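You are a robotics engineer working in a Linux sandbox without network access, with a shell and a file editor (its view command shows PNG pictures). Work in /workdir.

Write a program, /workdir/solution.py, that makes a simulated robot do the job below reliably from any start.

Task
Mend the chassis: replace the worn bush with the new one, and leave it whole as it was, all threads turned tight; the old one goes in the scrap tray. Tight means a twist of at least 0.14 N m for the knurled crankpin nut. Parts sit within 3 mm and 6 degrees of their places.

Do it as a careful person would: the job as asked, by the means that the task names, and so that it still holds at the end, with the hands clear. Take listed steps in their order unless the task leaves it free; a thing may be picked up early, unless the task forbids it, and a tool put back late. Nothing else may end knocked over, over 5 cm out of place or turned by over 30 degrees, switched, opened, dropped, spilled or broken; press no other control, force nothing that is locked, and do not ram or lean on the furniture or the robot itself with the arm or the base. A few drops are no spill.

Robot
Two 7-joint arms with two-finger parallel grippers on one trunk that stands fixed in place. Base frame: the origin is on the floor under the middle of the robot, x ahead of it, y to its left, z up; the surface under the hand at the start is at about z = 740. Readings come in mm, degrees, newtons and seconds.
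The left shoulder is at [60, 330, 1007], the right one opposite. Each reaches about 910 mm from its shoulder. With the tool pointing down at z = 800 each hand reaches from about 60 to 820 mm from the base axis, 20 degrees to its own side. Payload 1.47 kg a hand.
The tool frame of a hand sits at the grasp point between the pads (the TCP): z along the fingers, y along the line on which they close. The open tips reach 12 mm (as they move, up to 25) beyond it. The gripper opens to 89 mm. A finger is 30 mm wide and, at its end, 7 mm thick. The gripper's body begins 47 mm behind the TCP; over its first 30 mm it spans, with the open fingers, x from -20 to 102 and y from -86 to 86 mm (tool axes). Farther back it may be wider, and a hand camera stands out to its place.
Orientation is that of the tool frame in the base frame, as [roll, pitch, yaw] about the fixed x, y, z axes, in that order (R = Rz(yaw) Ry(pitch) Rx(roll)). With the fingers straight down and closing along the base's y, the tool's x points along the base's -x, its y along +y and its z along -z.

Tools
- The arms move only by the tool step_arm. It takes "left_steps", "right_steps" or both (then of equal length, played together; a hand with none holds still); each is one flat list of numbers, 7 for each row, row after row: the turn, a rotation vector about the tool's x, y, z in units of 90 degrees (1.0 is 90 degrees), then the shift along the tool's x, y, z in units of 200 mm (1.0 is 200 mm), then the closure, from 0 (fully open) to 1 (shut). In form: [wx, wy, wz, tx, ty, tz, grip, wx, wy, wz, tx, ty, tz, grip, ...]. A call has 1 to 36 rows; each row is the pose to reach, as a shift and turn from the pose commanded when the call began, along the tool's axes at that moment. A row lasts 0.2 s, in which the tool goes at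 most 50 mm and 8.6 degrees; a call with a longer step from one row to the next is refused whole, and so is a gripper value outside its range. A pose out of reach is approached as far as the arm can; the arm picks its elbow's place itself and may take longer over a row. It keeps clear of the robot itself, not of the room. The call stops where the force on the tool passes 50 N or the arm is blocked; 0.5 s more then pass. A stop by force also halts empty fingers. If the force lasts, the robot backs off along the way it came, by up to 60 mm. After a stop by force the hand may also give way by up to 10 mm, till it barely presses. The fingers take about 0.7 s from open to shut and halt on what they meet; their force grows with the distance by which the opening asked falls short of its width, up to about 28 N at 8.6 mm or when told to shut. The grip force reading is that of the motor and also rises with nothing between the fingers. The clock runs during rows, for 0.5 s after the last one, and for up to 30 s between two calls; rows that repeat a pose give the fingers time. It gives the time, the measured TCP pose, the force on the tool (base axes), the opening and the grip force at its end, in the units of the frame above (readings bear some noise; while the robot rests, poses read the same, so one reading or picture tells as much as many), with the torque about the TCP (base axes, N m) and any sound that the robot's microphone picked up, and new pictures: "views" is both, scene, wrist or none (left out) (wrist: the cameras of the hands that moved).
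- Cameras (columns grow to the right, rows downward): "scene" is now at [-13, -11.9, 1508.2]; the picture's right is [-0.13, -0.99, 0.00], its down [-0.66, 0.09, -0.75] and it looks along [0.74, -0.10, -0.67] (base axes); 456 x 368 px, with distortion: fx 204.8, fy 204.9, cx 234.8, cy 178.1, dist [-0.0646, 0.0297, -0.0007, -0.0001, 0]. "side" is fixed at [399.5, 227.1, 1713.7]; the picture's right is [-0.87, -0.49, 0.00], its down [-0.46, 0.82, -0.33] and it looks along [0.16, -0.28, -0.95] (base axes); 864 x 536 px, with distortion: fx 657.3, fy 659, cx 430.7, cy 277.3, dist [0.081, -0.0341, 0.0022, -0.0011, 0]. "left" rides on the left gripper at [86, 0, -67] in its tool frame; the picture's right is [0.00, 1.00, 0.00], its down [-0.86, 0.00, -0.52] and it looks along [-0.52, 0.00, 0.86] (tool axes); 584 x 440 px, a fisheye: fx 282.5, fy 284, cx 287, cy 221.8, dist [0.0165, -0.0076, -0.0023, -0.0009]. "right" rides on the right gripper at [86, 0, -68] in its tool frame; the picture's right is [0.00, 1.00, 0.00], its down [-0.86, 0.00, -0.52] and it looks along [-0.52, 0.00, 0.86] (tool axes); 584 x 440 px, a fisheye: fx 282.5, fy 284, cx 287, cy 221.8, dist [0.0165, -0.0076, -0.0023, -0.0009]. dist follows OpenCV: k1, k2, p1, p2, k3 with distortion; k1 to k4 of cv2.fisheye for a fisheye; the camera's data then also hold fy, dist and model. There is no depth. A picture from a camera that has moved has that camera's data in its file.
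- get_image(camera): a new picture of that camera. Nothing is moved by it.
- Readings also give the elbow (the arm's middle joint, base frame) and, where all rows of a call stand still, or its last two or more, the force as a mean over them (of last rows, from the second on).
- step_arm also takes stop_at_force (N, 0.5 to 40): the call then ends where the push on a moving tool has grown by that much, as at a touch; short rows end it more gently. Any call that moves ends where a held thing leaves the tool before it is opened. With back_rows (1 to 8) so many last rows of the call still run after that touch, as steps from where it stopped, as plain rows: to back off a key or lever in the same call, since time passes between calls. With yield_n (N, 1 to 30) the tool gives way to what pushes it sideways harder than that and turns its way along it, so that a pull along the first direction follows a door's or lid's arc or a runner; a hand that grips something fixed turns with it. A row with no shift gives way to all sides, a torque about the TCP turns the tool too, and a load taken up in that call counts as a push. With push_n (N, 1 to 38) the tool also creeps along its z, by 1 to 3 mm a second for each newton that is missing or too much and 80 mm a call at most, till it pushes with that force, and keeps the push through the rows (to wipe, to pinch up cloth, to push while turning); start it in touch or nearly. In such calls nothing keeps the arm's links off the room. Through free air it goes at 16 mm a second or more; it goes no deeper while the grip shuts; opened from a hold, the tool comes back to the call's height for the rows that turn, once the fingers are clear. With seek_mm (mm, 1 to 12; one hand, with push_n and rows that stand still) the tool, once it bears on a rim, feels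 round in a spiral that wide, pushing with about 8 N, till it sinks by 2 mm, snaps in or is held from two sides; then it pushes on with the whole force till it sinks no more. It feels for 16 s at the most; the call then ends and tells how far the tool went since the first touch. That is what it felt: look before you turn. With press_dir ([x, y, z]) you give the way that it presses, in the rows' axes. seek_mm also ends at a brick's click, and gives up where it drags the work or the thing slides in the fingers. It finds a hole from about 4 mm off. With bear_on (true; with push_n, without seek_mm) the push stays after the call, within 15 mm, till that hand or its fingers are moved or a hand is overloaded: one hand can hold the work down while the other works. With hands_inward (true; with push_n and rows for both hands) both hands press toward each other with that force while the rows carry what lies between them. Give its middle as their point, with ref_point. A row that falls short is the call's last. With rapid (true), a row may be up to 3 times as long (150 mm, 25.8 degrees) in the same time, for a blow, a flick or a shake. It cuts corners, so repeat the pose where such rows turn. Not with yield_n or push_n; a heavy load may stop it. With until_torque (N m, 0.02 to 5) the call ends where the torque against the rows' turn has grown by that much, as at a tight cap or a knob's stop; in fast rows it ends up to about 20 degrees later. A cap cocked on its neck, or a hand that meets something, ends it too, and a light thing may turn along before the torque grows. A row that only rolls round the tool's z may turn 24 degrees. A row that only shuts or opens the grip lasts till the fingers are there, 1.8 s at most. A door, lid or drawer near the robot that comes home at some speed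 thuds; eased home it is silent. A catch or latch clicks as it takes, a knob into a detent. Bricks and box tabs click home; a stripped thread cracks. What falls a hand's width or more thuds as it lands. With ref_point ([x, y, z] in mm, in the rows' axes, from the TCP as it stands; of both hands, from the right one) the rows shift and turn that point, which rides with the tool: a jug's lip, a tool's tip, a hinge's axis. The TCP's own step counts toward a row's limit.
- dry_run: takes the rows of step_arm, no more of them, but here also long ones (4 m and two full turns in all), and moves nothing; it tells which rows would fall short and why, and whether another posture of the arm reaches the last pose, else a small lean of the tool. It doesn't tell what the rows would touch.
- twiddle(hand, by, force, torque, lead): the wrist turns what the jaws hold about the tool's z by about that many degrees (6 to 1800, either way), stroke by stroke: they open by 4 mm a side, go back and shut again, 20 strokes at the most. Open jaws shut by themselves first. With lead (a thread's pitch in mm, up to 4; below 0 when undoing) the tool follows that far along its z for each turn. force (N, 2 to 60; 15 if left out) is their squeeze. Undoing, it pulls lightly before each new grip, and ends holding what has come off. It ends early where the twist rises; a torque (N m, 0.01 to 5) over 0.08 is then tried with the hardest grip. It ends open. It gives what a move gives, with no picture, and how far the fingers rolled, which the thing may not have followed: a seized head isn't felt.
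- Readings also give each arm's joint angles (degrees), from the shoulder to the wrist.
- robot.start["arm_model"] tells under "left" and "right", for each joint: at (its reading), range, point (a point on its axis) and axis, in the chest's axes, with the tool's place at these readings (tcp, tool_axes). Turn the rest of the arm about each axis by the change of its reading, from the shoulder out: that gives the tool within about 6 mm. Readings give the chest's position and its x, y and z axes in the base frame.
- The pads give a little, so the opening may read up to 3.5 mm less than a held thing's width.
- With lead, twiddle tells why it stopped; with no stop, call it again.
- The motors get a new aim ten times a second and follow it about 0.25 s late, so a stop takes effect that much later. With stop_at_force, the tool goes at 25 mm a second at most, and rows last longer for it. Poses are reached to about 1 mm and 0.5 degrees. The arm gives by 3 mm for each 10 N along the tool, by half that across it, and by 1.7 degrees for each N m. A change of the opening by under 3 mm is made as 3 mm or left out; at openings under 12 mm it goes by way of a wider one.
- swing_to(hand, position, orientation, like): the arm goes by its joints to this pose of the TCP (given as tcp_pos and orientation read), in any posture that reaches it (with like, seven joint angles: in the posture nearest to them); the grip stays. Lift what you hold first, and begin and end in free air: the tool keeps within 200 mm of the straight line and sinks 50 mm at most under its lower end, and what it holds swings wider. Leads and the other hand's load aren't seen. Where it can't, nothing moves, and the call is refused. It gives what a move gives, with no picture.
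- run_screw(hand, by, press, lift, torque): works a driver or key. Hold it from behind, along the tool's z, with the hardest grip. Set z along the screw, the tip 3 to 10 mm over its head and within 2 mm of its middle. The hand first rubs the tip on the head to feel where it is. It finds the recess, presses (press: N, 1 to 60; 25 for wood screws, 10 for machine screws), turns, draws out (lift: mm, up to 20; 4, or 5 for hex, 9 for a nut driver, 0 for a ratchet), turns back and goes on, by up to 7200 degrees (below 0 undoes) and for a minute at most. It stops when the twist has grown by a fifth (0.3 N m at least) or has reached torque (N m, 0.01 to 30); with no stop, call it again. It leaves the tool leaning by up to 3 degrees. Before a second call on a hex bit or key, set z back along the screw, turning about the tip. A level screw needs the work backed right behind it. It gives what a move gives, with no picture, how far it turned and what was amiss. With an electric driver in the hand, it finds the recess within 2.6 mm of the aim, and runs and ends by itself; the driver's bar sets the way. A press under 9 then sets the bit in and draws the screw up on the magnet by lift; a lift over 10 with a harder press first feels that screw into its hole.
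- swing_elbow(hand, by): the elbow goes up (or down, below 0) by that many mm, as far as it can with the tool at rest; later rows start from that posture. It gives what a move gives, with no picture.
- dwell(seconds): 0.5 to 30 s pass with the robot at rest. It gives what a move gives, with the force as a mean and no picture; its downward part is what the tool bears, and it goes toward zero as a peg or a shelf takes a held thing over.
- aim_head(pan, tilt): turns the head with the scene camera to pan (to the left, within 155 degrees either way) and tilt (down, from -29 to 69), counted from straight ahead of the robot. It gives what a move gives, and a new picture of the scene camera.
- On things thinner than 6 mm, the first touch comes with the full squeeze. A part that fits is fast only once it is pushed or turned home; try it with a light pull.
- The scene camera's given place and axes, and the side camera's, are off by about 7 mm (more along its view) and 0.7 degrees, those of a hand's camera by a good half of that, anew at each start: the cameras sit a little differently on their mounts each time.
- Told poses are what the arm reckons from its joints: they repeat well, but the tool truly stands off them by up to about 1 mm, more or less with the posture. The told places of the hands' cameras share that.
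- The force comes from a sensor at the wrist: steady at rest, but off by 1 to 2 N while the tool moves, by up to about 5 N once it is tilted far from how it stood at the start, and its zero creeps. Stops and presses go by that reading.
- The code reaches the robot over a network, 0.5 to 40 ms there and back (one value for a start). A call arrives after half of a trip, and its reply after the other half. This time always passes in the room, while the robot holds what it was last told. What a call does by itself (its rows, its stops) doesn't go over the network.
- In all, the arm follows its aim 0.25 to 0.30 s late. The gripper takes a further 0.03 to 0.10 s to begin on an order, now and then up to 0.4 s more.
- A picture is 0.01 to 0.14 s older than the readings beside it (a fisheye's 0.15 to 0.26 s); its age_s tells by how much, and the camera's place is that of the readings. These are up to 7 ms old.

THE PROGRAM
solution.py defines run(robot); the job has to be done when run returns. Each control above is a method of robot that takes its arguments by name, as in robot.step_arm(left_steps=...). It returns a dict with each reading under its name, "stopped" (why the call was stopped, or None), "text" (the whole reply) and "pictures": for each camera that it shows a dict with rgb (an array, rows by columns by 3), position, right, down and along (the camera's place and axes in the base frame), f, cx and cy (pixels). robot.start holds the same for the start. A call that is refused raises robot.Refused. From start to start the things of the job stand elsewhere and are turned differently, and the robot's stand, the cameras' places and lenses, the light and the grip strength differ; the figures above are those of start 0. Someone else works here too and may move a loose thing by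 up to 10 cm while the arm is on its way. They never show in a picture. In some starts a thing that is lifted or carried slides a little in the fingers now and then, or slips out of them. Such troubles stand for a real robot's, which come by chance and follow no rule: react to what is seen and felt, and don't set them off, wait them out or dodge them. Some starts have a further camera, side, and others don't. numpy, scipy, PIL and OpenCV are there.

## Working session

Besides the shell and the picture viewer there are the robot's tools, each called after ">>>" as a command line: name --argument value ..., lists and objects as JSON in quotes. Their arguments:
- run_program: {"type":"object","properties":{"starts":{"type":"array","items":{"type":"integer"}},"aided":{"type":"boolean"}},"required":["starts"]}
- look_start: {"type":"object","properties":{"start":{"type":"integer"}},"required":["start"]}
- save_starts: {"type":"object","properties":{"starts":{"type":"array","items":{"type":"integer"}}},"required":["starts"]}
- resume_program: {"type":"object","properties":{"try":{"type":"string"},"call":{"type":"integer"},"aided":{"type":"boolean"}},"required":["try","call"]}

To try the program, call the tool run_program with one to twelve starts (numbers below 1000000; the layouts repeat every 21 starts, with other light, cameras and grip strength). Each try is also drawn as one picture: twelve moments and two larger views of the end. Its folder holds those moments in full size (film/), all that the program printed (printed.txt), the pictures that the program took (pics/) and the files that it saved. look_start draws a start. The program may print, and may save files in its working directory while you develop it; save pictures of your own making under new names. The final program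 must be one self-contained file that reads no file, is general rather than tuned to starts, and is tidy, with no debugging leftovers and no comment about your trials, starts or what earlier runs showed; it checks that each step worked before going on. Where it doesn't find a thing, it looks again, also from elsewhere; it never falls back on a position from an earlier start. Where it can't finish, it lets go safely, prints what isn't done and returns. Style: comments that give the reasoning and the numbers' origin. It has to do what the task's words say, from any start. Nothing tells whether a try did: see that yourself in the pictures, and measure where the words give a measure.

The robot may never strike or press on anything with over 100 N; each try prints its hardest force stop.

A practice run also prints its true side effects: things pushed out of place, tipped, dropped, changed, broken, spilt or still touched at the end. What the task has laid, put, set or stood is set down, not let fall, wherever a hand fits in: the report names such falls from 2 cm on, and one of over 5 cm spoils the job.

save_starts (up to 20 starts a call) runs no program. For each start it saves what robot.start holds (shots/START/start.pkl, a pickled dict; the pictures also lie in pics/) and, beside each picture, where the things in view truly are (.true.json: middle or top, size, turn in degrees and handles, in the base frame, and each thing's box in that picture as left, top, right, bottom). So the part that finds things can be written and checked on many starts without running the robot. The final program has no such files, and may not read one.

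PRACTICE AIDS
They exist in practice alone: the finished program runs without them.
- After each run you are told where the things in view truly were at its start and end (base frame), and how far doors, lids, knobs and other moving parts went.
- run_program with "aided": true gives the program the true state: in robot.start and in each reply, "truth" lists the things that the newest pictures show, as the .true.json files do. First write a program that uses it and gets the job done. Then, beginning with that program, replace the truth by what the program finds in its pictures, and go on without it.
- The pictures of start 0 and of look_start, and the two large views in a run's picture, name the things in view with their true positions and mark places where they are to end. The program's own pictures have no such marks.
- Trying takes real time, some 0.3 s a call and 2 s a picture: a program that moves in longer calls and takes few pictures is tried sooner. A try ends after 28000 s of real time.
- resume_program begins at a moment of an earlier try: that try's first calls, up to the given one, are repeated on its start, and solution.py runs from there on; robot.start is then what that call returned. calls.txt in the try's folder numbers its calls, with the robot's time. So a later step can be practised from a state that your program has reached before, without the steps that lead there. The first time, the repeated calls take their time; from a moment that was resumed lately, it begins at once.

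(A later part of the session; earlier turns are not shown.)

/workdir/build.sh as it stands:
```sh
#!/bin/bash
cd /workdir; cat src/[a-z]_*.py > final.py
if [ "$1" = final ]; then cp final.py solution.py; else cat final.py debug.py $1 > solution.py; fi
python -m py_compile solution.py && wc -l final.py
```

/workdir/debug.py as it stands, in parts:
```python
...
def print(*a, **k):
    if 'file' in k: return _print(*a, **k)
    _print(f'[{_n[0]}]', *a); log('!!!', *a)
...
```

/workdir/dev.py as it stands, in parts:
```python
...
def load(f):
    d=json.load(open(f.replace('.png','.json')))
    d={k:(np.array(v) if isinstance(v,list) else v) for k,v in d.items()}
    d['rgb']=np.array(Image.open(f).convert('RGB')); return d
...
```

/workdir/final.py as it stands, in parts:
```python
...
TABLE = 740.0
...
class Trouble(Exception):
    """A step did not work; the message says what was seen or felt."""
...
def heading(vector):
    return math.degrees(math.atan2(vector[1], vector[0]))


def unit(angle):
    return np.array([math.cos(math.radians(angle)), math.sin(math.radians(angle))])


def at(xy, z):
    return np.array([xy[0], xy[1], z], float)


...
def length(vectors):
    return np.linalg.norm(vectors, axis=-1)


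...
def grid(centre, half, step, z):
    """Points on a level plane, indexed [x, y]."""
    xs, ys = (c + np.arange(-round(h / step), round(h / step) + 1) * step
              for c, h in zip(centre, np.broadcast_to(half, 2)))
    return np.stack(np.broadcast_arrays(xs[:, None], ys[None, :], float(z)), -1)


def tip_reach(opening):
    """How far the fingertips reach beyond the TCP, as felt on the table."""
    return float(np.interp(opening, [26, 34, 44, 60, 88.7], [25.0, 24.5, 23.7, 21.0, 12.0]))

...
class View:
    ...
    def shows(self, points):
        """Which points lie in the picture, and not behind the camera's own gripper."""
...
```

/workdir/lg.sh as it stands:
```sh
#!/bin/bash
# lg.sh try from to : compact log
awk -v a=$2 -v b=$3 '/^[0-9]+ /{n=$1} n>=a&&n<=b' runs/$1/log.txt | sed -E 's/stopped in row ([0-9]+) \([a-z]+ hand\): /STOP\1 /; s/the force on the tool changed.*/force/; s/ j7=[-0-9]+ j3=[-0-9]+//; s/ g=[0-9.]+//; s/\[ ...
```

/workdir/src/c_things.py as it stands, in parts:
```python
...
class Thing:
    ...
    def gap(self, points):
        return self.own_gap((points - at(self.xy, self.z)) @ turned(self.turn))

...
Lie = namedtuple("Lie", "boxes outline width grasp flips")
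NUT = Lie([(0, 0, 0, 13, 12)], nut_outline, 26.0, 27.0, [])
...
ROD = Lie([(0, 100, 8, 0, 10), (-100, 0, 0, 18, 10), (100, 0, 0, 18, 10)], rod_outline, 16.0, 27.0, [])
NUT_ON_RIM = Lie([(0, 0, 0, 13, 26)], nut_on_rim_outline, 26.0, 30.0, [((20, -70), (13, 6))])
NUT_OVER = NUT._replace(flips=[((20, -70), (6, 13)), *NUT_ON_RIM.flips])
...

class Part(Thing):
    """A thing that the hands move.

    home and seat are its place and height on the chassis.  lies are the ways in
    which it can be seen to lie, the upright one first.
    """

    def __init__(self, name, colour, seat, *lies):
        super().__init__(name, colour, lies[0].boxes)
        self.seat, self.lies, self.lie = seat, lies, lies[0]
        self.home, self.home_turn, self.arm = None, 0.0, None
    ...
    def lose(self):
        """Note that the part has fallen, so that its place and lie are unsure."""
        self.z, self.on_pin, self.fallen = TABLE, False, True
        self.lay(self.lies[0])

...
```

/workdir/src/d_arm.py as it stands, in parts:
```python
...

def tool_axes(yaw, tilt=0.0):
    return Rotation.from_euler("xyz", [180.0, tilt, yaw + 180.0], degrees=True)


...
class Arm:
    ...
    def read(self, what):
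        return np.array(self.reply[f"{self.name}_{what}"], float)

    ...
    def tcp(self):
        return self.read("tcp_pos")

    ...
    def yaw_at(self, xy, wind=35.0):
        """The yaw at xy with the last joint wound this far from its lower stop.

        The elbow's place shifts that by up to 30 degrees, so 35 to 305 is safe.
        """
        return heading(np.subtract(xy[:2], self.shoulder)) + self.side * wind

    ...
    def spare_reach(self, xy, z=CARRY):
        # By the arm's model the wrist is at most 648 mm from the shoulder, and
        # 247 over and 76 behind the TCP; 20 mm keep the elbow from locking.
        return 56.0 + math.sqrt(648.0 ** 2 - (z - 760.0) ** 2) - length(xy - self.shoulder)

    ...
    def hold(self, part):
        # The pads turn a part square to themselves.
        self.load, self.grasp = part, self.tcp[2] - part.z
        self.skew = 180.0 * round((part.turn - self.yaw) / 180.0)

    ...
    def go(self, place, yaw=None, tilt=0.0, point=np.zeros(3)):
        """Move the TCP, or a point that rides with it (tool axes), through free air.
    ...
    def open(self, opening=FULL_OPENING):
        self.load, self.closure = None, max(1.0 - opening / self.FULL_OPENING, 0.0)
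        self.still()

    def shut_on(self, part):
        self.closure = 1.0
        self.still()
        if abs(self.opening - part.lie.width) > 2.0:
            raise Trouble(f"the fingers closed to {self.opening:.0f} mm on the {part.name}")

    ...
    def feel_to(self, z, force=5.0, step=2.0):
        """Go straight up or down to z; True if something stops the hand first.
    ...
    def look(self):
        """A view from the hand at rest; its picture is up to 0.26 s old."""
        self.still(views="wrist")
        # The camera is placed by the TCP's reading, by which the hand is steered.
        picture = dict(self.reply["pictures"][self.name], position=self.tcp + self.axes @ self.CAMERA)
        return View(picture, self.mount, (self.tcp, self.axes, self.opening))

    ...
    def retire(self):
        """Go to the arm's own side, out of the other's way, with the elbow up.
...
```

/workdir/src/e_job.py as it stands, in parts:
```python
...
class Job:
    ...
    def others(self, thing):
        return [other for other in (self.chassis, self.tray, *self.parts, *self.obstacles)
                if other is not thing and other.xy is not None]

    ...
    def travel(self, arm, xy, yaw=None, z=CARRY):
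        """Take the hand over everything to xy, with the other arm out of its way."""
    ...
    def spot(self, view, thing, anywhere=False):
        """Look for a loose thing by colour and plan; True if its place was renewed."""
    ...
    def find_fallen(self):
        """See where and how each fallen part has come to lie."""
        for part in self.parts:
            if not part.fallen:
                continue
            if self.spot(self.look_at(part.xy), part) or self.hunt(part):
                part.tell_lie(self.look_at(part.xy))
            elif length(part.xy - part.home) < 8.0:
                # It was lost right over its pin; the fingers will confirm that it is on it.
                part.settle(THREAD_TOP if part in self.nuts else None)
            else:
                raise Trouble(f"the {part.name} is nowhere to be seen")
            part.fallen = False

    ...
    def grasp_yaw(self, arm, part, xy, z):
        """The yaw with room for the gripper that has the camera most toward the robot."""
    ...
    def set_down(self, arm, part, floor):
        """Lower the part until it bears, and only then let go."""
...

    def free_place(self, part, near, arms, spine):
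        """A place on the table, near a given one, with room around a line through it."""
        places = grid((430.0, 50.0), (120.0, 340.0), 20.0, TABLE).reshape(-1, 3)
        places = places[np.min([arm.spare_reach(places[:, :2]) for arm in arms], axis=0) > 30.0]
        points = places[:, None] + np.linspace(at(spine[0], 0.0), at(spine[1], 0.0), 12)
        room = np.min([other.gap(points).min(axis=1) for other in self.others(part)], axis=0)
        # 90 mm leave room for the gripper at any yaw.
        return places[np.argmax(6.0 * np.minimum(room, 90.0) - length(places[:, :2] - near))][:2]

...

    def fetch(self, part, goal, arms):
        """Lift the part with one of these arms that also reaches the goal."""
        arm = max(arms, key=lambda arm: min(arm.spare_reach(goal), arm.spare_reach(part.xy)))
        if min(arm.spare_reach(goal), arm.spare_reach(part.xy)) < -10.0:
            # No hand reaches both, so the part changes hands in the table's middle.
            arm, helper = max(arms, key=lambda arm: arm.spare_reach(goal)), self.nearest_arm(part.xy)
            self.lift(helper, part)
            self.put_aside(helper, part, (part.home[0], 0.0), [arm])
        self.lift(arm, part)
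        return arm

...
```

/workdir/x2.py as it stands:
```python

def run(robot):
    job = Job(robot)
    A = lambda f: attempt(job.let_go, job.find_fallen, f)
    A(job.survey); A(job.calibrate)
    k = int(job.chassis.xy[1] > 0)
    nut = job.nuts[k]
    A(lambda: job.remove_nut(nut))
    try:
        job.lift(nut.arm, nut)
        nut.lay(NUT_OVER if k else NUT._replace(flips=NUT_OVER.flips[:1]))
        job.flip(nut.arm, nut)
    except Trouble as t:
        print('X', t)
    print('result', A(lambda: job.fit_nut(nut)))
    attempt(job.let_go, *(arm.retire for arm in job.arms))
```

```bash
cd /workdir && ./lg.sh 017_start0 70 128 170 | grep -v "^ | "
```

```text
70 144s l go<take<lift p=[530.5 129.7 803.1] yaw=12 F=[-0.4 0. 0.3] Mz=-0.01 w=40.0 
71 144s l still<look<look p=[530.8 129.6 802.5] yaw=12 F=[-0.4 -0.1 -0.1] Mz=-0.01 w=40.0 
 T newbush[732,236,747]y-63t0 crankpin[659,-120,808]y-90t0 shortcou[659,-20,810]y-90t0 knurledc[531,130,746]y23t0 knurledc[659,-120,822]y-90t0 wornbush[659,80,808]y-90t0 
 fit left nut score=0.36 [531.41, 129.64, 740.0] dz=0.0 turn=-348.30 spans=(8, 8, 0, 0)
72 145s l go<take<lift p=[530.8 129.6 802.5] yaw=12 F=[-0.5 -0.3 -0.1] Mz=0.00 w=40.0 
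73 148s l feel_to<take<lift p=[531.4 129.4 766.7] yaw=12 F=[-0.3 0. 0.1] Mz=0.00 w=40.0 
74 149s l still<shut_on<take p=[531.3 129.4 766.4] yaw=12 F=[-0.2 0. 0.1] Mz=0.00 w=25.7 
75 150s l go<rise<lift p=[531.5 129.6 874.7] yaw=12 F=[-0.1 0.2 -0.4] Mz=0.00 w=25.7 
76 152s l roll<go<travel p=[531.5 129.4 875.7] yaw=114 F=[-0.3 0.3 -0.2] Mz=-0.01 w=25.7 
77 153s l go<travel<put_aside p=[370.1 -10.5 874.2] yaw=90 F=[-0.6 -0.1 -0.7] Mz=0.00 w=25.7 
78 154s l still<look<look p=[370.3 -10.6 874.3] yaw=90 F=[-0.4 0.2 -0.5] Mz=-0.01 w=25.7 
 T newbush[732,236,747]y-63t0 crankpin[659,-120,808]y-90t0 shortcou[659,-20,810]y-90t0 knurledc[371,-10,854]y100t0 knurledc[659,-120,822]y-90t0 wornbush[659,80,808]y-90t0
 match new bush share=0.33 [726.2 228.4] 0
79 155s l go<set_down<put_aside p=[370.9 -11.1 804.3] yaw=90 F=[-0.5 0.2 -0.3] Mz=0.00 w=25.7 
80 159s l feel_to<set_down<put_aside p=[370.3 -10.9 766.5] yaw=90 F=[-0.5 0.6 0.5] Mz=0.00 w=25.7 STOP17 force
81 160s l feel_to<set_down<put_aside p=[370.3 -10.9 766.5] yaw=90 F=[-0.4 -0.1 -0.1] Mz=0.00 w=25.7 STOP3 force
82 161s l still<open<set_down p=[370.3 -10.9 766.4] yaw=90 F=[-0.4 -0.2 -0.2] Mz=0.00 w=40.0 
83 163s l go<rise<set_down p=[370.8 -10.7 875.3] yaw=90 F=[-0.5 0.3 0. ] Mz=-0.01 w=40.0 
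84 164s l go<flip<run p=[370.8 -22.4 781.8] yaw=90 F=[-0.4 0.3 0.1] Mz=-0.02 w=40.0 
85 166s l feel_to<flip<run p=[370.4 -22.3 770. ] yaw=90 F=[-0.2 -0.1 0.2] Mz=-0.01 w=40.0 
86 167s l still<shut_on<flip p=[370.4 -22.2 769.8] yaw=90 F=[-0.3 0.1 0.2] Mz=0.00 w=25.7 
87 168s l go<flip<run p=[369.5 -21.4 804.3] yaw=90 F=[-0.7 0.1 -0.3] Mz=-0.05 w=25.7 
88 171s l go<flip<run p=[371.5 12.5 791.2] yaw=90 F=[-0.8 0.2 -1.1] Mz=0.11 w=25.7 
89 175s l feel_to<flip<run p=[370.6 12.1 764.2] yaw=90 F=[-0.3 0.6 -0.1] Mz=0.06 w=25.7 STOP17 force
90 176s l feel_to<flip<run p=[370.7 12.5 764.2] yaw=90 F=[-0.1 0.7 0.5] Mz=0.03 w=25.7 STOP3 force
91 177s l still<open<flip p=[370.6 12.5 764.1] yaw=90 F=[-0.3 0.3 -0.8] Mz=0.04 w=35.6 
92 178s l go<flip<run p=[369.7 13.7 776.2] yaw=90 F=[-0.9 0.4 -0.5] Mz=0.11 w=35.6 
!!! X the left nut had to be turned over
93 179s l still<open<let_go p=[369.8 13.7 776.3] yaw=90 F=[-0.7 0.5 -0.6] Mz=0.09 w=39.7 
94 182s l go<rise<let_go p=[371. 13. 875.] yaw=90 F=[-0.5 0. -0.3] Mz=-0.01 w=39.7 
95 183s l go<retire<travel p=[370.9 12.9 959.5] yaw=90 F=[-0.4 0.8 -0.4] Mz=0.00 w=39.7 
96 186s l travel<look_at<find_fallen p=[570. 360.3 1020. ] yaw=38 F=[-0.7 0.4 -0.3] Mz=0.00 w=39.7 
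97 188s r go<travel<look_at p=[369.2 -10.9 873.7] yaw=11 F=[0. -0.6 -0.4] Mz=0.00 w=88.7 
98 189s r still<open<look_at p=[369.2 -11.1 874.9] yaw=11 F=[0.4 -0.2 0.1] Mz=0.01 w=60.1 
99 190s r still<look<look p=[369.2 -11.1 874.9] yaw=11 F=[0.5 -0.2 0.1] Mz=0.01 w=60.1 
 T newbush[732,236,747]y-63t0 crankpin[659,-120,808]y-90t0 shortcou[659,-20,810]y-90t0 knurledc[371,-11,753]y180t90 knurledc[659,-120,822]y-90t0 wornbush[659,80,808]y-90t
 match left nut share=0.67 [372.8 -10.9] 0
100 191s r go<travel<look_at p=[373.4 -10.8 874.6] yaw=11 F=[0.5 -0.1 0.2] Mz=-0.01 w=60.1 
101 192s r still<open<look_at p=[373.3 -10.8 874.7] yaw=11 F=[0.4 -0.2 0.2] Mz=-0.01 w=60.1 
102 192s r still<look<look p=[373.3 -10.8 874.7] yaw=11 F=[0.4 -0.2 0.2] Mz=-0.01 w=60.1 
 T newbush[732,236,747]y-63t0 crankpin[659,-120,808]y-90t0 shortcou[659,-20,810]y-90t0 knurledc[371,-11,753]y180t90 knurledc[659,-120,822]y-90t0 wornbush[659,80,808]y-90t
 fit left nut score=0.24 [371.09, -10.27, 740.0] dz=0.0 turn=-270.20 spans=(14, 14, 0, 0)
 fit left nut score=0.21 [375.13, -6.23, 740.0] dz=0.0 turn=0.00 spans=(14, 14, 0, 0)
 fit left nut score=0.21 [374.13, -5.93, 740.0] dz=0.0 turn=10.00 spans=(14, 14, 0, 0)
 fit left nut score=0.19 [372.13, -8.16, 740.0] dz=0.0 turn=20.00 spans=(14, 14, 0, 0)
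 fit left nut score=0.19 [370.86, -13.46, 740.0] dz=0.0 turn=30.00 spans=(14, 14, 0, 0)
 fit left nut score=0.21 [369.84, -11.97, 740.0] dz=0.0 turn=40.00 spans=(14, 14, 0, 0)
 fit left nut score=0.17 [366.42, -6.16, 740.0] dz=0.0 turn=50.00 spans=(14, 14, 0, 0)
 fit left nut score=0.21 [368.63, -16.57, 740.0] dz=0.0 turn=60.00 spans=(14, 14, 0, 0)
 fit left nut score=0.20 [380.44, -14.01, 740.0] dz=0.0 turn=70.00 spans=(14, 14, 0, 0)
 fit left nut score=0.26 [373.48, -12.44, 740.0] dz=0.0 turn=80.00 spans=(14, 14, 0, 0)
 fit left nut score=0.33 [368.44, -12.46, 740.0] dz=0.0 turn=90.00 spans=(14, 14, 0, 0)
 fit left nut score=0.31 [364.47, -12.05, 740.0] dz=0.0 turn=100.00 spans=(14, 14, 0, 0)
 fit left nut score=0.22 [365.74, -13.8, 740.0] dz=0.0 turn=110.00 spans=(14, 14, 0, 0)
 fit left nut score=0.16 [368.54, -16.59, 740.0] dz=0.0 turn=120.00 spans=(14, 14, 0, 0)
 fit left nut score=0.17 [369.78, -17.7, 740.0] dz=0.0 turn=130.00 spans=(14, 14, 0, 0)
 fit left nut score=0.17 [364.59, -11.73, 740.0] dz=0.0 turn=140.00 spans=(14, 14, 0, 0)
 fit left nut score=0.16 [371.46, -18.21, 740.0] dz=0.0 turn=150.00 spans=(14, 14, 0, 0)
 fit left nut score=0.18 [378.17, -5.24, 740.0] dz=0.0 turn=160.00 spans=(14, 14, 0, 0)
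 fit left nut score=0.21 [377.62, -4.17, 740.0] dz=0.0 turn=170.00 spans=(14, 14, 0, 0)
 tell_lie left nut nut_on_rim_outline [368.4 -12.5] 90.0
103 194s r go<retire<travel p=[372.9 -10.6 959.6] yaw=11 F=[0.5 -0.4 -0.2] Mz=-0.02 w=60.1 
104 196s r travel<take<lift p=[570. -361.2 1019.7] yaw=-38 F=[0.5 -1. 0.6] Mz=0.00 w=60.1 
105 199s l go<travel<take p=[368.8 -12.1 874.8] yaw=90 F=[-0.6 0.3 -0.2] Mz=0.00 w=39.7 
106 200s l still<open<take p=[368.8 -12.2 874.8] yaw=90 F=[-0.6 0.4 -0.4] Mz=0.00 w=39.7 
107 201s l still<look<look p=[368.8 -12.1 874.8] yaw=90 F=[-0.9 0.4 -0.4] Mz=-0.01 w=39.7 
 T newbush[732,236,747]y-63t0 crankpin[659,-120,808]y-90t0 shortcou[659,-20,810]y-90t0 knurledc[371,-11,753]y180t90 knurledc[659,-120,822]y-90t0 wornbush[659,80,808]y-90t
 match left nut share=0.75 [370.9 -12.5] 0
108 202s l go<take<lift p=[370.7 -12.7 805.6] yaw=90 F=[-0.3 0.4 -0.4] Mz=0.00 w=40.0 
109 203s l still<look<look p=[370.4 -12.4 805.3] yaw=90 F=[-0.7 0.4 -0.5] Mz=0.00 w=39.7 
 T newbush[732,236,747]y-63t0 crankpin[659,-120,808]y-90t0 shortcou[659,-20,810]y-90t0 knurledc[371,-11,753]y180t90 knurledc[659,-120,822]y-90t0 wornbush[659,80,808]y-90t
 fit left nut score=0.32 [370.06, -12.19, 740.0] dz=0.0 turn=90.00 spans=(8, 8, 0, 0)
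110 204s l go<take<lift p=[370.2 -12.6 805.3] yaw=90 F=[-0.5 0.4 -0.3] Mz=0.00 w=39.7 
111 206s l feel_to<take<lift p=[369.9 -12.2 769.9] yaw=90 F=[-0.4 0.2 -0.2] Mz=0.00 w=39.7 
112 207s l still<shut_on<take p=[370.8 -12.2 770. ] yaw=90 F=[-0.7 0.5 -0.2] Mz=0.00 w=25.7 
113 208s l go<rise<lift p=[370.1 -12.2 875.5] yaw=90 F=[-0.6 0.4 -0.4] Mz=-0.01 w=25.7 
114 209s l go<travel<put_aside p=[370.5 -10.2 874.8] yaw=90 F=[-0.6 0.5 -1.1] Mz=-0.01 w=25.7 
115 210s l still<look<look p=[370.5 -10.1 874.6] yaw=90 F=[-0.5 0.5 -0.6] Mz=-0.01 w=25.7 
 T newbush[732,236,747]y-63t0 crankpin[659,-120,808]y-90t0 shortcou[659,-20,810]y-90t0 knurledc[371,-9,858]y-179t90 knurledc[659,-120,822]y-90t0 wornbush[659,80,808]y-90t
 match new bush share=0.32 [723.7 228.4] 0
116 211s l go<set_down<put_aside p=[370.3 -10.5 807.8] yaw=90 F=[-0.5 0.4 -0.7] Mz=0.00 w=25.7 
117 215s l feel_to<set_down<put_aside p=[370. -10.4 769.7] yaw=90 F=[-0.3 0.2 0. ] Mz=-0.01 w=25.7 STOP16 force
118 216s l feel_to<set_down<put_aside p=[370.4 -10.5 769.8] yaw=90 F=[-0.5 0.5 0.2] Mz=0.00 w=25.7 STOP3 force
119 217s l still<open<set_down p=[370.3 -10.5 769.7] yaw=90 F=[-0.4 0.3 -0.1] Mz=0.00 w=40.3 
120 218s l go<rise<set_down p=[371.1 -10.5 875. ] yaw=90 F=[-0.6 0.5 -0.3] Mz=0.00 w=40.3 
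121 220s l go<flip<put_on_pin p=[370.1 -27.7 782.1] yaw=90 F=[-0.6 0.5 -0.2] Mz=-0.03 w=40.3 
122 222s l feel_to<flip<put_on_pin p=[369.9 -28.4 770.1] yaw=90 F=[-0.7 0.4 0. ] Mz=-0.03 w=40.3 
123 223s l still<shut_on<flip p=[369.8 -28.4 770.1] yaw=90 F=[-0.5 0.3 -0.2] Mz=-0.01 w=25.7 
124 224s l go<flip<put_on_pin p=[370.5 -28.2 796.6] yaw=90 F=[-0.4 0.2 -0.8] Mz=-0.03 w=25.7 
125 228s l go<flip<put_on_pin p=[370.5 -9.5 800.2] yaw=90 F=[-0.4 0.8 -0.9] Mz=0.05 w=25.7 STOP13 the arm was blocked; the commanded pose is now the measured one
!!! Trouble: the left hand fell short of [370. -10. 780.]: STOP13 the arm was blocked; the commanded pose is now the measured one.
126 231s l go<rise<travel p=[368.9 -10.4 874.7] yaw=90 F=[-0.5 0.5 -0.6] Mz=0.00 w=25.7 
127 233s l go<travel<put_aside p=[531.5 129.8 875.3] yaw=90 F=[-0.6 0.1 -0.3] Mz=-0.01 w=25.7 
128 234s l still<look<look p=[531.2 129.9 875. ] yaw=90 F=[-0.4 0.3 -0.7] Mz=-0.02 w=25.7 
 T newbush[732,236,747]y-63t0 crankpin[659,-120,808]y-90t0 shortcou[659,-20,810]y-90t0 knurledc[531,141,852]y-119t110 knurledc[659,-120,822]y-90t0 wornbush[659,80,808]y-9
 match new bush share=0.99 [726.2 225.9] 0
```

```bash
cd /workdir && grep -E "^(88|125|154|183) " -A3 runs/017_start0/log.txt | cut -c1-330; grep -E "flip" runs/017_start0/log.txt | awk '{print $1,$4,$5,$6,$7,$8,$9,$10,$11}' | tail -32 | cut -c1-120; grep -E "^12[2-5] " -A2 runs/017_start3/log.txt | cut -c1-300; ls runs/017_start0/film
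```

```text
88 171s l go<flip<run p=[371.5  12.5 791.2] yaw=90 j7=-168 j3=21 F=[-0.8  0.2 -1.1] Mz=0.11 w=25.7 g=28.3 
89 175s l feel_to<flip<run p=[370.6  12.1 764.2] yaw=90 j7=-172 j3=20 F=[-0.3  0.6 -0.1] Mz=0.06 w=25.7 g=27.7 stopped in row 17 (left hand): the force on the tool changed by as much as was asked; the commanded pose now lies on the row's line, as far along as the tool got
90 176s l feel_to<flip<run p=[370.7  12.5 764.2] yaw=90 j7=-172 j3=20 F=[-0.1  0.7  0.5] Mz=0.03 w=25.7 g=28.3 stopped in row 3 (left hand): the force on the tool changed by as much as was asked; the commanded pose now lies on the row's line, as far along as the tool got
91 177s l still<open<flip p=[370.6  12.5 764.1] yaw=90 j7=-172 j3=20 F=[-0.3  0.3 -0.8] Mz=0.04 w=35.6 g=0.0 
--
125 228s l go<flip<put_on_pin p=[370.5  -9.5 800.2] yaw=90 j7=-135 j3=78 F=[-0.4  0.8 -0.9] Mz=0.05 w=25.7 g=27.8 stopped in row 13 (left hand): the arm was blocked; the commanded pose is now the measured one
    | the left forearm leant on something, up to 45 N
    | hardest press of base, trunk or arm so far: 41 N
    | stops so far: 1
--
154 273s l go<flip<put_on_pin p=[369.9 -15.9 804.8] yaw=87 j7=-62 j3=63 F=[-0.4  0.2 -1.2] Mz=0.04 w=25.7 g=28.2 stopped in row 13 (left hand): the arm was blocked; the commanded pose is now the measured one
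    | the left forearm leant on something, up to 138 N
    | hardest press of base, trunk or arm so far: 131 N
    | stops so far: 2
--
183 315s l go<flip<put_on_pin p=[369.3 -11.3 800.8] yaw=90 j7=-48 j3=60 F=[-0.8  0.4 -0.8] Mz=0.10 w=25.7 g=28.3 stopped in row 13 (left hand): the arm was blocked; the commanded pose is now the measured one
    | the left forearm leant on something, up to 53 N
    | hardest press of base, trunk or arm so far: 131 N
    | stops so far: 3
218 go<flip<put_on_pin p=[368.9 6.3 776.3] yaw=91 j7=-173 j3=47 F=[-0.4
262 go<flip<fit_nut p=[368.8 -21.8 783.8] yaw=90 j7=-26 j3=6 F=[-0.7
263 feel_to<flip<fit_nut p=[369.1 -21.3 771.1] yaw=90 j7=-25 j3=6 F=[-0.8
264 still<shut_on<flip p=[369.1 -21.3 771.2] yaw=90 j7=-25 j3=6 F=[-0.6
265 go<flip<fit_nut p=[370.2 -21.1 804.6] yaw=90 j7=-26 j3=6 F=[-1.
266 go<flip<fit_nut p=[370.6 14. 791.2] yaw=89 j7=-168 j3=20 F=[-1.
267 feel_to<flip<fit_nut p=[370. 13.5 763.6] yaw=89 j7=-172 j3=19 F=[-0.8
268 feel_to<flip<fit_nut p=[370. 13.7 763.6] yaw=89 j7=-172 j3=19 F=[-0.5
269 still<open<flip p=[370. 13.7 763.6] yaw=89 j7=-172 j3=19 F=[-0.8
270 go<flip<fit_nut p=[370.5 13.9 776.4] yaw=90 j7=-170 j3=20 F=[-0.4
271 go<flip<fit_nut p=[370.5 -27.6 782.4] yaw=90 j7=-28 j3=-2 F=[-0.7
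272 feel_to<flip<fit_nut p=[370. -27.8 770.1] yaw=90 j7=-28 j3=-2 F=[-0.8
273 still<shut_on<flip p=[370. -28. 770.4] yaw=90 j7=-28 j3=-2 F=[-1.2
274 go<flip<fit_nut p=[370.3 -27.9 796.6] yaw=90 j7=-28 j3=-2 F=[-0.9
310 go<flip<fit_nut p=[371.6 -21.6 782.1] yaw=90 j7=-25 j3=6 F=[-0.5
311 feel_to<flip<fit_nut p=[371. -21.6 770.2] yaw=90 j7=-25 j3=6 F=[-0.8
312 still<shut_on<flip p=[370.9 -21.5 770.1] yaw=90 j7=-25 j3=6 F=[-0.8
313 go<flip<fit_nut p=[370. -21.4 804.3] yaw=90 j7=-26 j3=6 F=[-0.9
314 go<flip<fit_nut p=[370.7 13.2 791.4] yaw=90 j7=-168 j3=20 F=[-0.5
315 feel_to<flip<fit_nut p=[370.5 13.5 764.8] yaw=90 j7=-172 j3=19 F=[-0.4
316 feel_to<flip<fit_nut p=[370.1 13.2 764.6] yaw=90 j7=-172 j3=19 F=[-0.7
317 still<open<flip p=[370.3 13.4 764.6] yaw=90 j7=-172 j3=19 F=[-0.6
318 go<flip<fit_nut p=[370.2 13.6 776.2] yaw=90 j7=-170 j3=20 F=[-0.7
319 go<flip<fit_nut p=[371. -27.9 782.2] yaw=90 j7=-28 j3=-2 F=[-0.7
320 feel_to<flip<fit_nut p=[371.1 -28.2 770. ] yaw=90 j7=-28 j3=-2
321 still<shut_on<flip p=[371.1 -28.2 770.1] yaw=90 j7=-28 j3=-2 F=[-0.8
322 go<flip<fit_nut p=[369.8 -29.1 797.1] yaw=90 j7=-28 j3=-2 F=[-0.8
323 go<flip<fit_nut p=[371.2 7.1 798.7] yaw=90 j7=-166 j3=13 F=[-0.5
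324 feel_to<flip<fit_nut p=[370.6 6.7 762.9] yaw=90 j7=-171 j3=12 F=[-3.2
325 feel_to<flip<fit_nut p=[370.8 6.9 762.8] yaw=90 j7=-171 j3=12 F=[-0.6
326 still<open<flip p=[370.6 7. 763.3] yaw=90 j7=-171 j3=12 F=[-1.2
327 go<flip<fit_nut p=[370.5 6.4 776.2] yaw=90 j7=-169 j3=13 F=[-1.
122 226s l feel_to<flip<put_on_pin p=[370.1 -28.9 769.1] yaw=90 j7=-18 j3=22 F=[-0.5  0.3  0.6] Mz=-0.02 w=39.6 g=0.1 
123 228s l still<shut_on<flip p=[370.1 -29.  769.1] yaw=90 j7=-18 j3=22 F=[-0.4  0.3  0.6] Mz=-0.01 w=25.5 g=27.9 
124 228s l go<flip<put_on_pin p=[370.6 -27.2 797.3] yaw=90 j7=-20 j3=23 F=[-0.1  0.4  0.2] Mz=-0.01 w=26.0 g=0.3 
125 229s l go<flip<put_on_pin p=[370.7 -26.5 798.9] yaw=90 j7=-21 j3=24 F=[-0.3  0.2  0.6] Mz=-0.02 w=0.0 g=23.1 stopped in row 1 (left hand): the held thing left the tool; the commanded pose is now the measured one
!!! Trouble: the left nut slipped from the fingers.
126 230s l still<open<let_go p=[370.6 -26.5 798.9] yaw=90 j7=-21 j3=24 F=[-0.3  0.2  0.4] Mz=-0.01 w=38.1 g=0.1 
00_0s.png
01_23s.png
02_63s.png
03_94s.png
04_130s.png
05_163s.png
06_231s.png
07_289s.png
08_361s.png
09_446s.png
10_615s.png
11_690s.png
```

View /workdir/runs/017_start0/film.png

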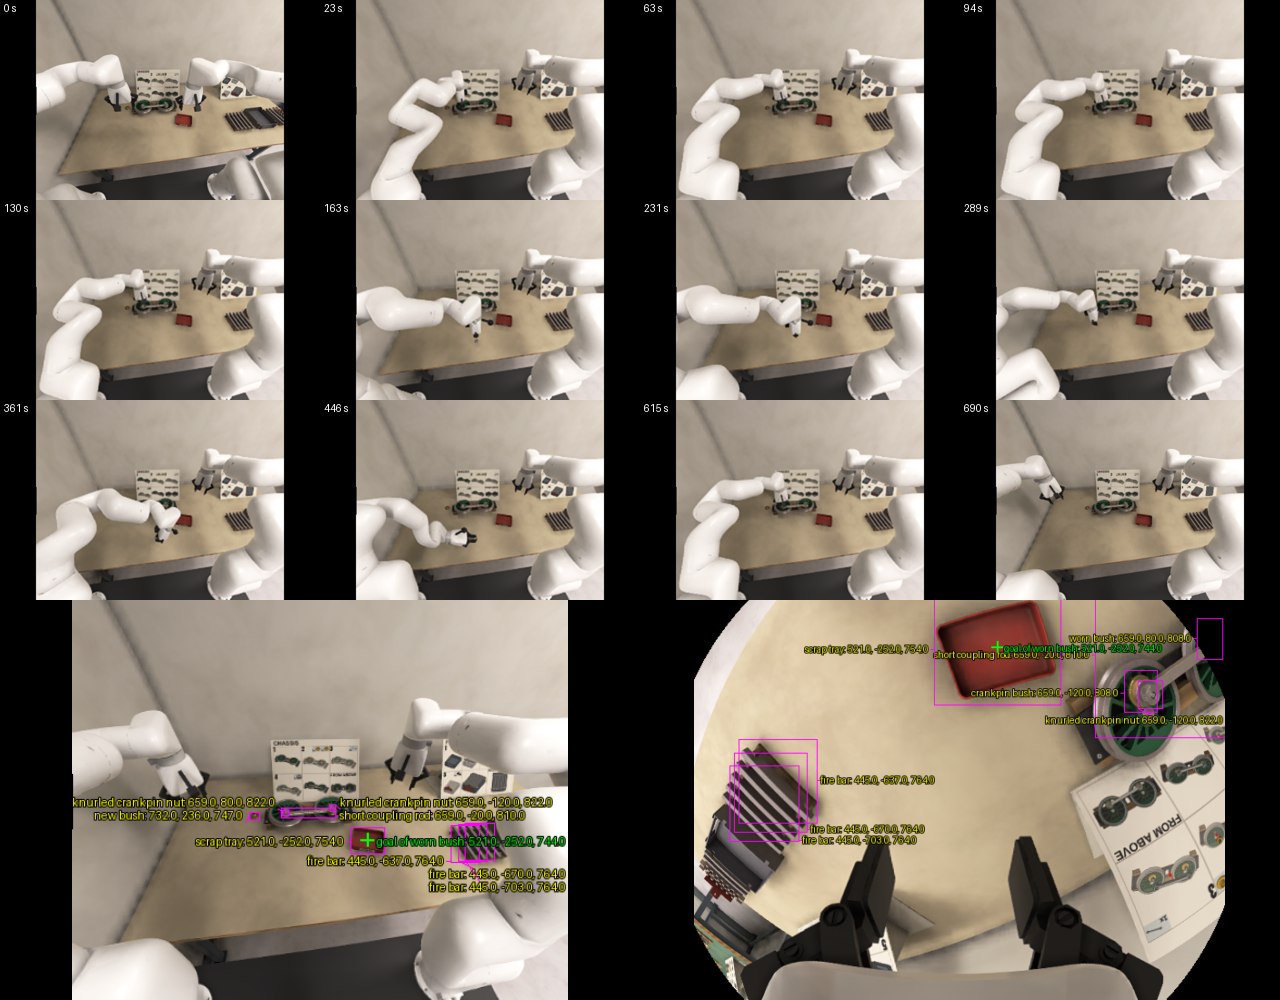

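```bash
cd /workdir && cat > k1.py <<'EOF'
from dev import *
np.set_printoptions(suppress=True,precision=0,linewidth=200)
d=pickle.load(open('shots/0/start.pkl','rb')); M=d['arm_model']['left']
C=np.array(d['chest position'])
J=M['joints'] if 'joints' in M else M
def fk(q):
    R=np.eye(3); t=np.zeros(3); pts=[]
    for j,a in zip(J,q):
        p=np.array(j['point'],float); ax=np.array(j['axis'],float)
        pts.append(R@p+t+C)
        r=Rotation.from_rotvec(ax/length(ax)*(a-j['at']),degrees=True).as_matrix()
        t=t+R@(p-r@p); R=R@r
    return R@np.array(M['tcp'])+t+C, R@np.array(M['tool_axes']).T, np.array(pts)
if __name__=='__main__':
    print(M.keys(), [j['range'] for j in J])
    def ik(p,A,q0,j3):
        def f(q):
            a,B,_=fk(q); return np.r_[(a-p)/5,Rotation.from_matrix(B.T@A).as_rotvec(degrees=True),(q[2]-j3)*.3]
        return least_squares(f,q0).x
    for place in ((430,330),(430,150),(400,0),(520,200)):
      for j3 in (0,45):
        for wind in (45,70):
            yaw=heading(np.subtract(place,(60,330)))+wind
            q=np.array([0,6,0,100,0,73,-145.]); out=[]
            for tilt in (0,30,0,-25,-50,-68):
                q=ik(at(place,770),tool_axes(yaw,tilt).as_matrix(),q,j3)
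                if tilt in(30,-50,-68): P=fk(q)[2]; out.append(f"{tilt}: q={q} el={P[3]} wz={P[5][2]-740:.0f}")
            print(place,j3,wind,' | '.join(out).replace('.','').replace('   ',' ').replace('  ',' '))
EOF
python k1.py
```

```text
Traceback (most recent call last):
  File "/workdir/k1.py", line 15, in <module>
    print(M.keys(), [j['range'] for j in J])
                     ~^^^^^^^^^
TypeError: string indices must be integers, not 'str'
```

```bash
cd /workdir && python -c "
import pickle
d=pickle.load(open('shots/0/start.pkl','rb')); M=d['arm_model']['left']; print(M)"
```

```text
{'at': [40.28, -12.31, -13.27, 114.35, -2.84, 77.69, -152.11], 'range': [[-175.0, 175.0], [-116.0, 118.0], [-175.0, 175.0], [-3.0, 181.0], [-175.0, 175.0], [-95.0, 178.0], [-175.0, 175.0]], 'point': [[60.0, 330.0, 0.0], [60.0, 330.0, 0.0], [12.3, 370.4, 286.3], [58.2, 347.3, 297.2], [370.3, 186.4, 299.6], [370.3, 186.4, 299.6], [437.4, 150.8, 202.5]], 'axis': [[0.0, 0.0, -1.0], [0.6465, 0.7629, 0.0], [0.1627, -0.1379, -0.977], [0.4581, 0.8875, -0.049], [-0.8632, 0.4574, 0.2137], [0.4681, 0.8837, -0.0006], [0.0008, 0.0003, 1.0]], 'slides': [False, False, False, False, False, False, False], 'tcp': [437.3, 150.7, 52.7], 'tool_axes': [[-1.0, 0.0003, 0.0008], [0.0003, 1.0, -0.0003], [-0.0008, -0.0003, -1.0]]}
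```

```bash
cd /workdir && sed -i "s/^J=M.*/J=[dict(at=a,range=r,point=p,axis=x) for a,r,p,x in zip(M['at'],M['range'],M['point'],M['axis'])]/; s/^    print(M.keys.*//" k1.py && python k1.py
```

```text
(430, 330) 0 45 30: q=[ 3 4 -0 154 -87 22 -49] el=[ 131 326 1296] wz=269 | -50: q=[ -14 34 -0 110 23 82 -163] el=[ 262 382 1219] wz=244 | -68: q=[ -18 49 0 94 26 101 -164] el=[ 304 407 1159] wz=190
(430, 330) 0 70 30: q=[ 10 7 0 149 -61 34 -45] el=[ 146 314 1292] wz=271 | -50: q=[ -20 28 0 123 38 72 -157] el=[ 230 393 1243] wz=242 | -68: q=[ -26 41 -0 111 41 89 -161] el=[ 268 429 1195] wz=189
(430, 330) 45 45 30: q=[-41 5 45 154 -88 25 -49] el=[ 132 344 1295] wz=269 | -50: q=[ -55 45 45 111 -3 77 -141] el=[ 225 501 1186] wz=234 | -68: q=[ -54 62 45 96 -2 94 -139] el=[ 251 532 1113] wz=176
(430, 330) 45 70 30: q=[-34 10 45 148 -67 40 -42] el=[ 153 349 1289] wz=272 | -50: q=[ -64 37 45 125 14 61 -138] el=[ 184 500 1218] wz=232 | -68: q=[ -67 54 45 114 12 75 -138] el=[ 194 554 1151] wz=175
(430, 150) 0 45 30: q=[ 29 9 -0 147 -83 22 -54] el=[ 146 282 1288] wz=266 | -50: q=[ 12 40 0 100 24 86 -160] el=[ 284 281 1196] wz=244 | -68: q=[ 9 56 -0 82 27 106 -161] el=[ 328 286 1129] wz=189
(430, 150) 0 70 30: q=[ 36 12 -0 141 -59 35 -49] el=[ 153 264 1282] wz=269 | -50: q=[ 7 33 0 114 38 74 -154] el=[ 261 306 1225] wz=241 | -68: q=[ 2 46 -0 102 42 92 -157] el=[ 306 321 1175] wz=187
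(430, 150) 45 45 30: q=[-15 13 45 147 -88 30 -53] el=[ 169 321 1284] wz=267 | -50: q=[ -25 52 45 101 -5 81 -138] el=[ 305 404 1159] wz=232 | -68: q=[ -23 67 45 83 -2 99 -137] el=[ 337 406 1085] wz=174
(430, 150) 45 70 30: q=[ -9 18 45 140 -69 45 -43] el=[ 189 312 1275] wz=272 | -50: q=[ -35 43 45 116 11 63 -133] el=[ 269 429 1195] wz=229 | -68: q=[ -37 58 45 105 12 77 -134] el=[ 298 461 1129] wz=172
(400, 0) 0 45 30: q=[ 47 17 0 136 -76 22 -62] el=[ 153 230 1271] wz=262 | -50: q=[ 32 51 0 81 24 93 -156] el=[ 282 194 1151] wz=242 | -68: q=[ 28 69 0 56 30 116 -154] el=[ 318 191 1061] wz=186
(400, 0) 0 70 30: q=[ 53 21 -0 129 -55 37 -55] el=[ 152 209 1263] wz=266 | -50: q=[ 27 41 -0 99 38 78 -149] el=[ 267 225 1193] wz=239 | -68: q=[ 22 54 0 86 44 96 -151] el=[ 308 228 1136] wz=184
(400, 0) 45 45 30: q=[ 4 24 45 135 -86 37 -58] el=[ 210 282 1260] wz=264 | -50: q=[ 1 62 45 82 -7 89 -135] el=[ 335 290 1114] wz=230 | -68: q=[ 6 78 45 58 -3 111 -134] el=[ 349 262 1031] wz=172
(400, 0) 45 70 30: q=[ 11 29 45 127 -72 53 -46] el=[ 222 261 1247] wz=270 | -50: q=[ -10 52 45 101 6 68 -127] el=[ 317 340 1156] wz=224 | -68: q=[ -11 66 45 88 11 83 -130] el=[ 345 347 1092] wz=168
(520, 200) 0 45 30: q=[ 19 18 0 135 -75 23 -62] el=[ 192 286 1270] wz=261 | -50: q=[ 3 52 -0 79 24 94 -156] el=[ 322 315 1148] wz=242 | -68: q=[ 0 71 -0 53 31 117 -153] el=[ 354 330 1054] wz=185
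(520, 200) 0 70 30: q=[ 24 21 -0 129 -54 37 -55] el=[ 200 266 1262] wz=265 | -50: q=[ -1 42 -0 98 38 79 -148] el=[ 294 336 1191] wz=238 | -68: q=[ -6 55 0 84 44 97 -151] el=[ 328 358 1133] wz=184
(520, 200) 45 45 30: q=[-24 25 45 134 -86 37 -59] el=[ 217 359 1258] wz=263 | -50: q=[ -27 62 45 80 -8 90 -135] el=[ 323 424 1110] wz=230 | -68: q=[ -21 79 45 55 -3 112 -134] el=[ 348 402 1026] wz=171
(520, 200) 45 70 30: q=[-17 29 45 127 -72 53 -46] el=[ 239 347 1245] wz=270 | -50: q=[ -38 53 45 100 6 68 -127] el=[ 284 460 1153] wz=224 | -68: q=[ -39 67 45 87 11 83 -129] el=[ 304 478 1089] wz=167
```

```bash
cd /workdir && python - <<'EOF'
p='src/e_job.py'; s=open(p).read()
i=s.index("    def free_place("); j=s.index("    def fetch(")
s=s[:i]+'''    def free_place(self, part, near, arms, room):
        """A place on the table, near a given one, with that much room around the part."""
        places = grid((430.0, 50.0), (120.0, 340.0), 20.0, TABLE).reshape(-1, 3)
        places = places[np.min([arm.spare_reach(places[:, :2]) for arm in arms], axis=0) > 30.0]
        spine = np.linspace(-1, 1, 9)[:, None] * at(unit(part.turn), 0.0) * part.boxes[0, 1]
        gaps = np.min([other.gap(places[:, None] + spine).min(axis=1)
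                       for other in self.others(part)], axis=0)
        return places[np.argmax(4.0 * np.minimum(gaps, room) - length(places[:, :2] - near))][:2]

    def put_aside(self, arm, part, near, also_for=(), wind=None, room=90.0):
        """Set the held part down where the table is seen to be free.

        90 mm around it leave room for the upright gripper at any yaw.
        """
        for _ in range(3):
            place = self.free_place(part, near, (arm, *also_for), room)
            if wind:
                yaw = arm.yaw_at(place, wind)
            else:
                yaw = self.grasp_yaw(arm, part, place, TABLE) if part.round else arm.yaw
            self.travel(arm, place, yaw)
            view = arm.look()
            for thing in (self.tray, *self.parts):
                if thing.xy is not None and thing.z == TABLE and view.shows(at(thing.xy, TABLE)):
                    self.spot(view, thing)
            if length(self.free_place(part, near, (arm, *also_for), room) - place) < 45.0:
                break
        self.set_down(arm, part, TABLE)

    def park(self, arm, part):
        # A nut goes to its own side, so that the two are not mixed up.
        self.put_aside(arm, part, part.home + 0.6 * (part.home - self.rod.home) * (part in self.nuts))

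    def flip(self, arm, part):
        """Right the held part: take it with the hand leaning one way, set it down leaning the other.

        By the arm's model, leaning across the arm (wind 80) from the posture of
        its rest keeps the wrist 170 mm over the table, and off its joints' stops.
        """
        self.put_aside(arm, part, (420.0, 100.0 * arm.side), wind=80.0, room=150.0)
        place, yaw, width = part.xy, arm.yaw, part.lie.width
        arm.retire()
        self.travel(arm, place, yaw)
        part.fallen = True
        for tilts, heights in part.lie.flips:
            # The part is held at the point that keeps the fingers' lowest corner
            # (15 mm aside from their middle) 1.2 mm over the table at both tilts.
            down = np.array([unit(90.0 - tilt) for tilt in tilts])
            x, z = np.linalg.solve(down, np.abs(down) @ [15.0, tip_reach(width)] + 1.2 - heights)
            point = np.array([x, 0.0, z])
            arm.go(at(place, TABLE + heights[0] + 12.0), yaw, tilts[0], point)
            arm.feel_to(arm.tcp[2] - 12.0)
            arm.shut_on(part)
            arm.hold(part)
            for tilt in tilts:
                arm.go(at(place, TABLE + 35.0), yaw, tilt, point)
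            arm.feel_to(arm.tcp[2] - 40.0 + heights[1])
            arm.open(width + 10.0)
            arm.go(at(place, TABLE + heights[1] + 12.0), yaw, tilts[1], point)
        part.lose()
        raise Trouble(f"the {part.name} had to be turned over")

'''+s[j:]
s=s.replace('''            if not part.fallen:
                continue
''','''            if not part.fallen:
                continue
            part.lose()
''')
open(p,'w').write(s)
p='src/c_things.py'; s=open(p).read()
i=s.index("NUT_ON_RIM = Lie"); j=s.index("\n\nclass Part")
s=s[:i]+'''# A part topples by itself once its middle has passed over its edge: a nut after
# 65 degrees from its face or 25 from its rim, an upturned bush after 99.  The
# camera's side of the hand can be lowered by 33 degrees before it nears the table.
NUT_ON_RIM = Lie([(0, 0, 0, 13, 26)], nut_on_rim_outline, 26.0, 30.0, [((25, -30), (13, 12))])
NUT_OVER = NUT._replace(flips=[((30, -55), (6, 13.5)), *NUT_ON_RIM.flips])
BUSH_OVER = Lie([(0, 0, 0, 22, 14)], bush_over_outline, 44.0, 27.0, [((33, -72), (12, 22))])
'''+s[j:]
open(p,'w').write(s)
EOF
./build.sh x2.py
```

```text
1228 final.py
```

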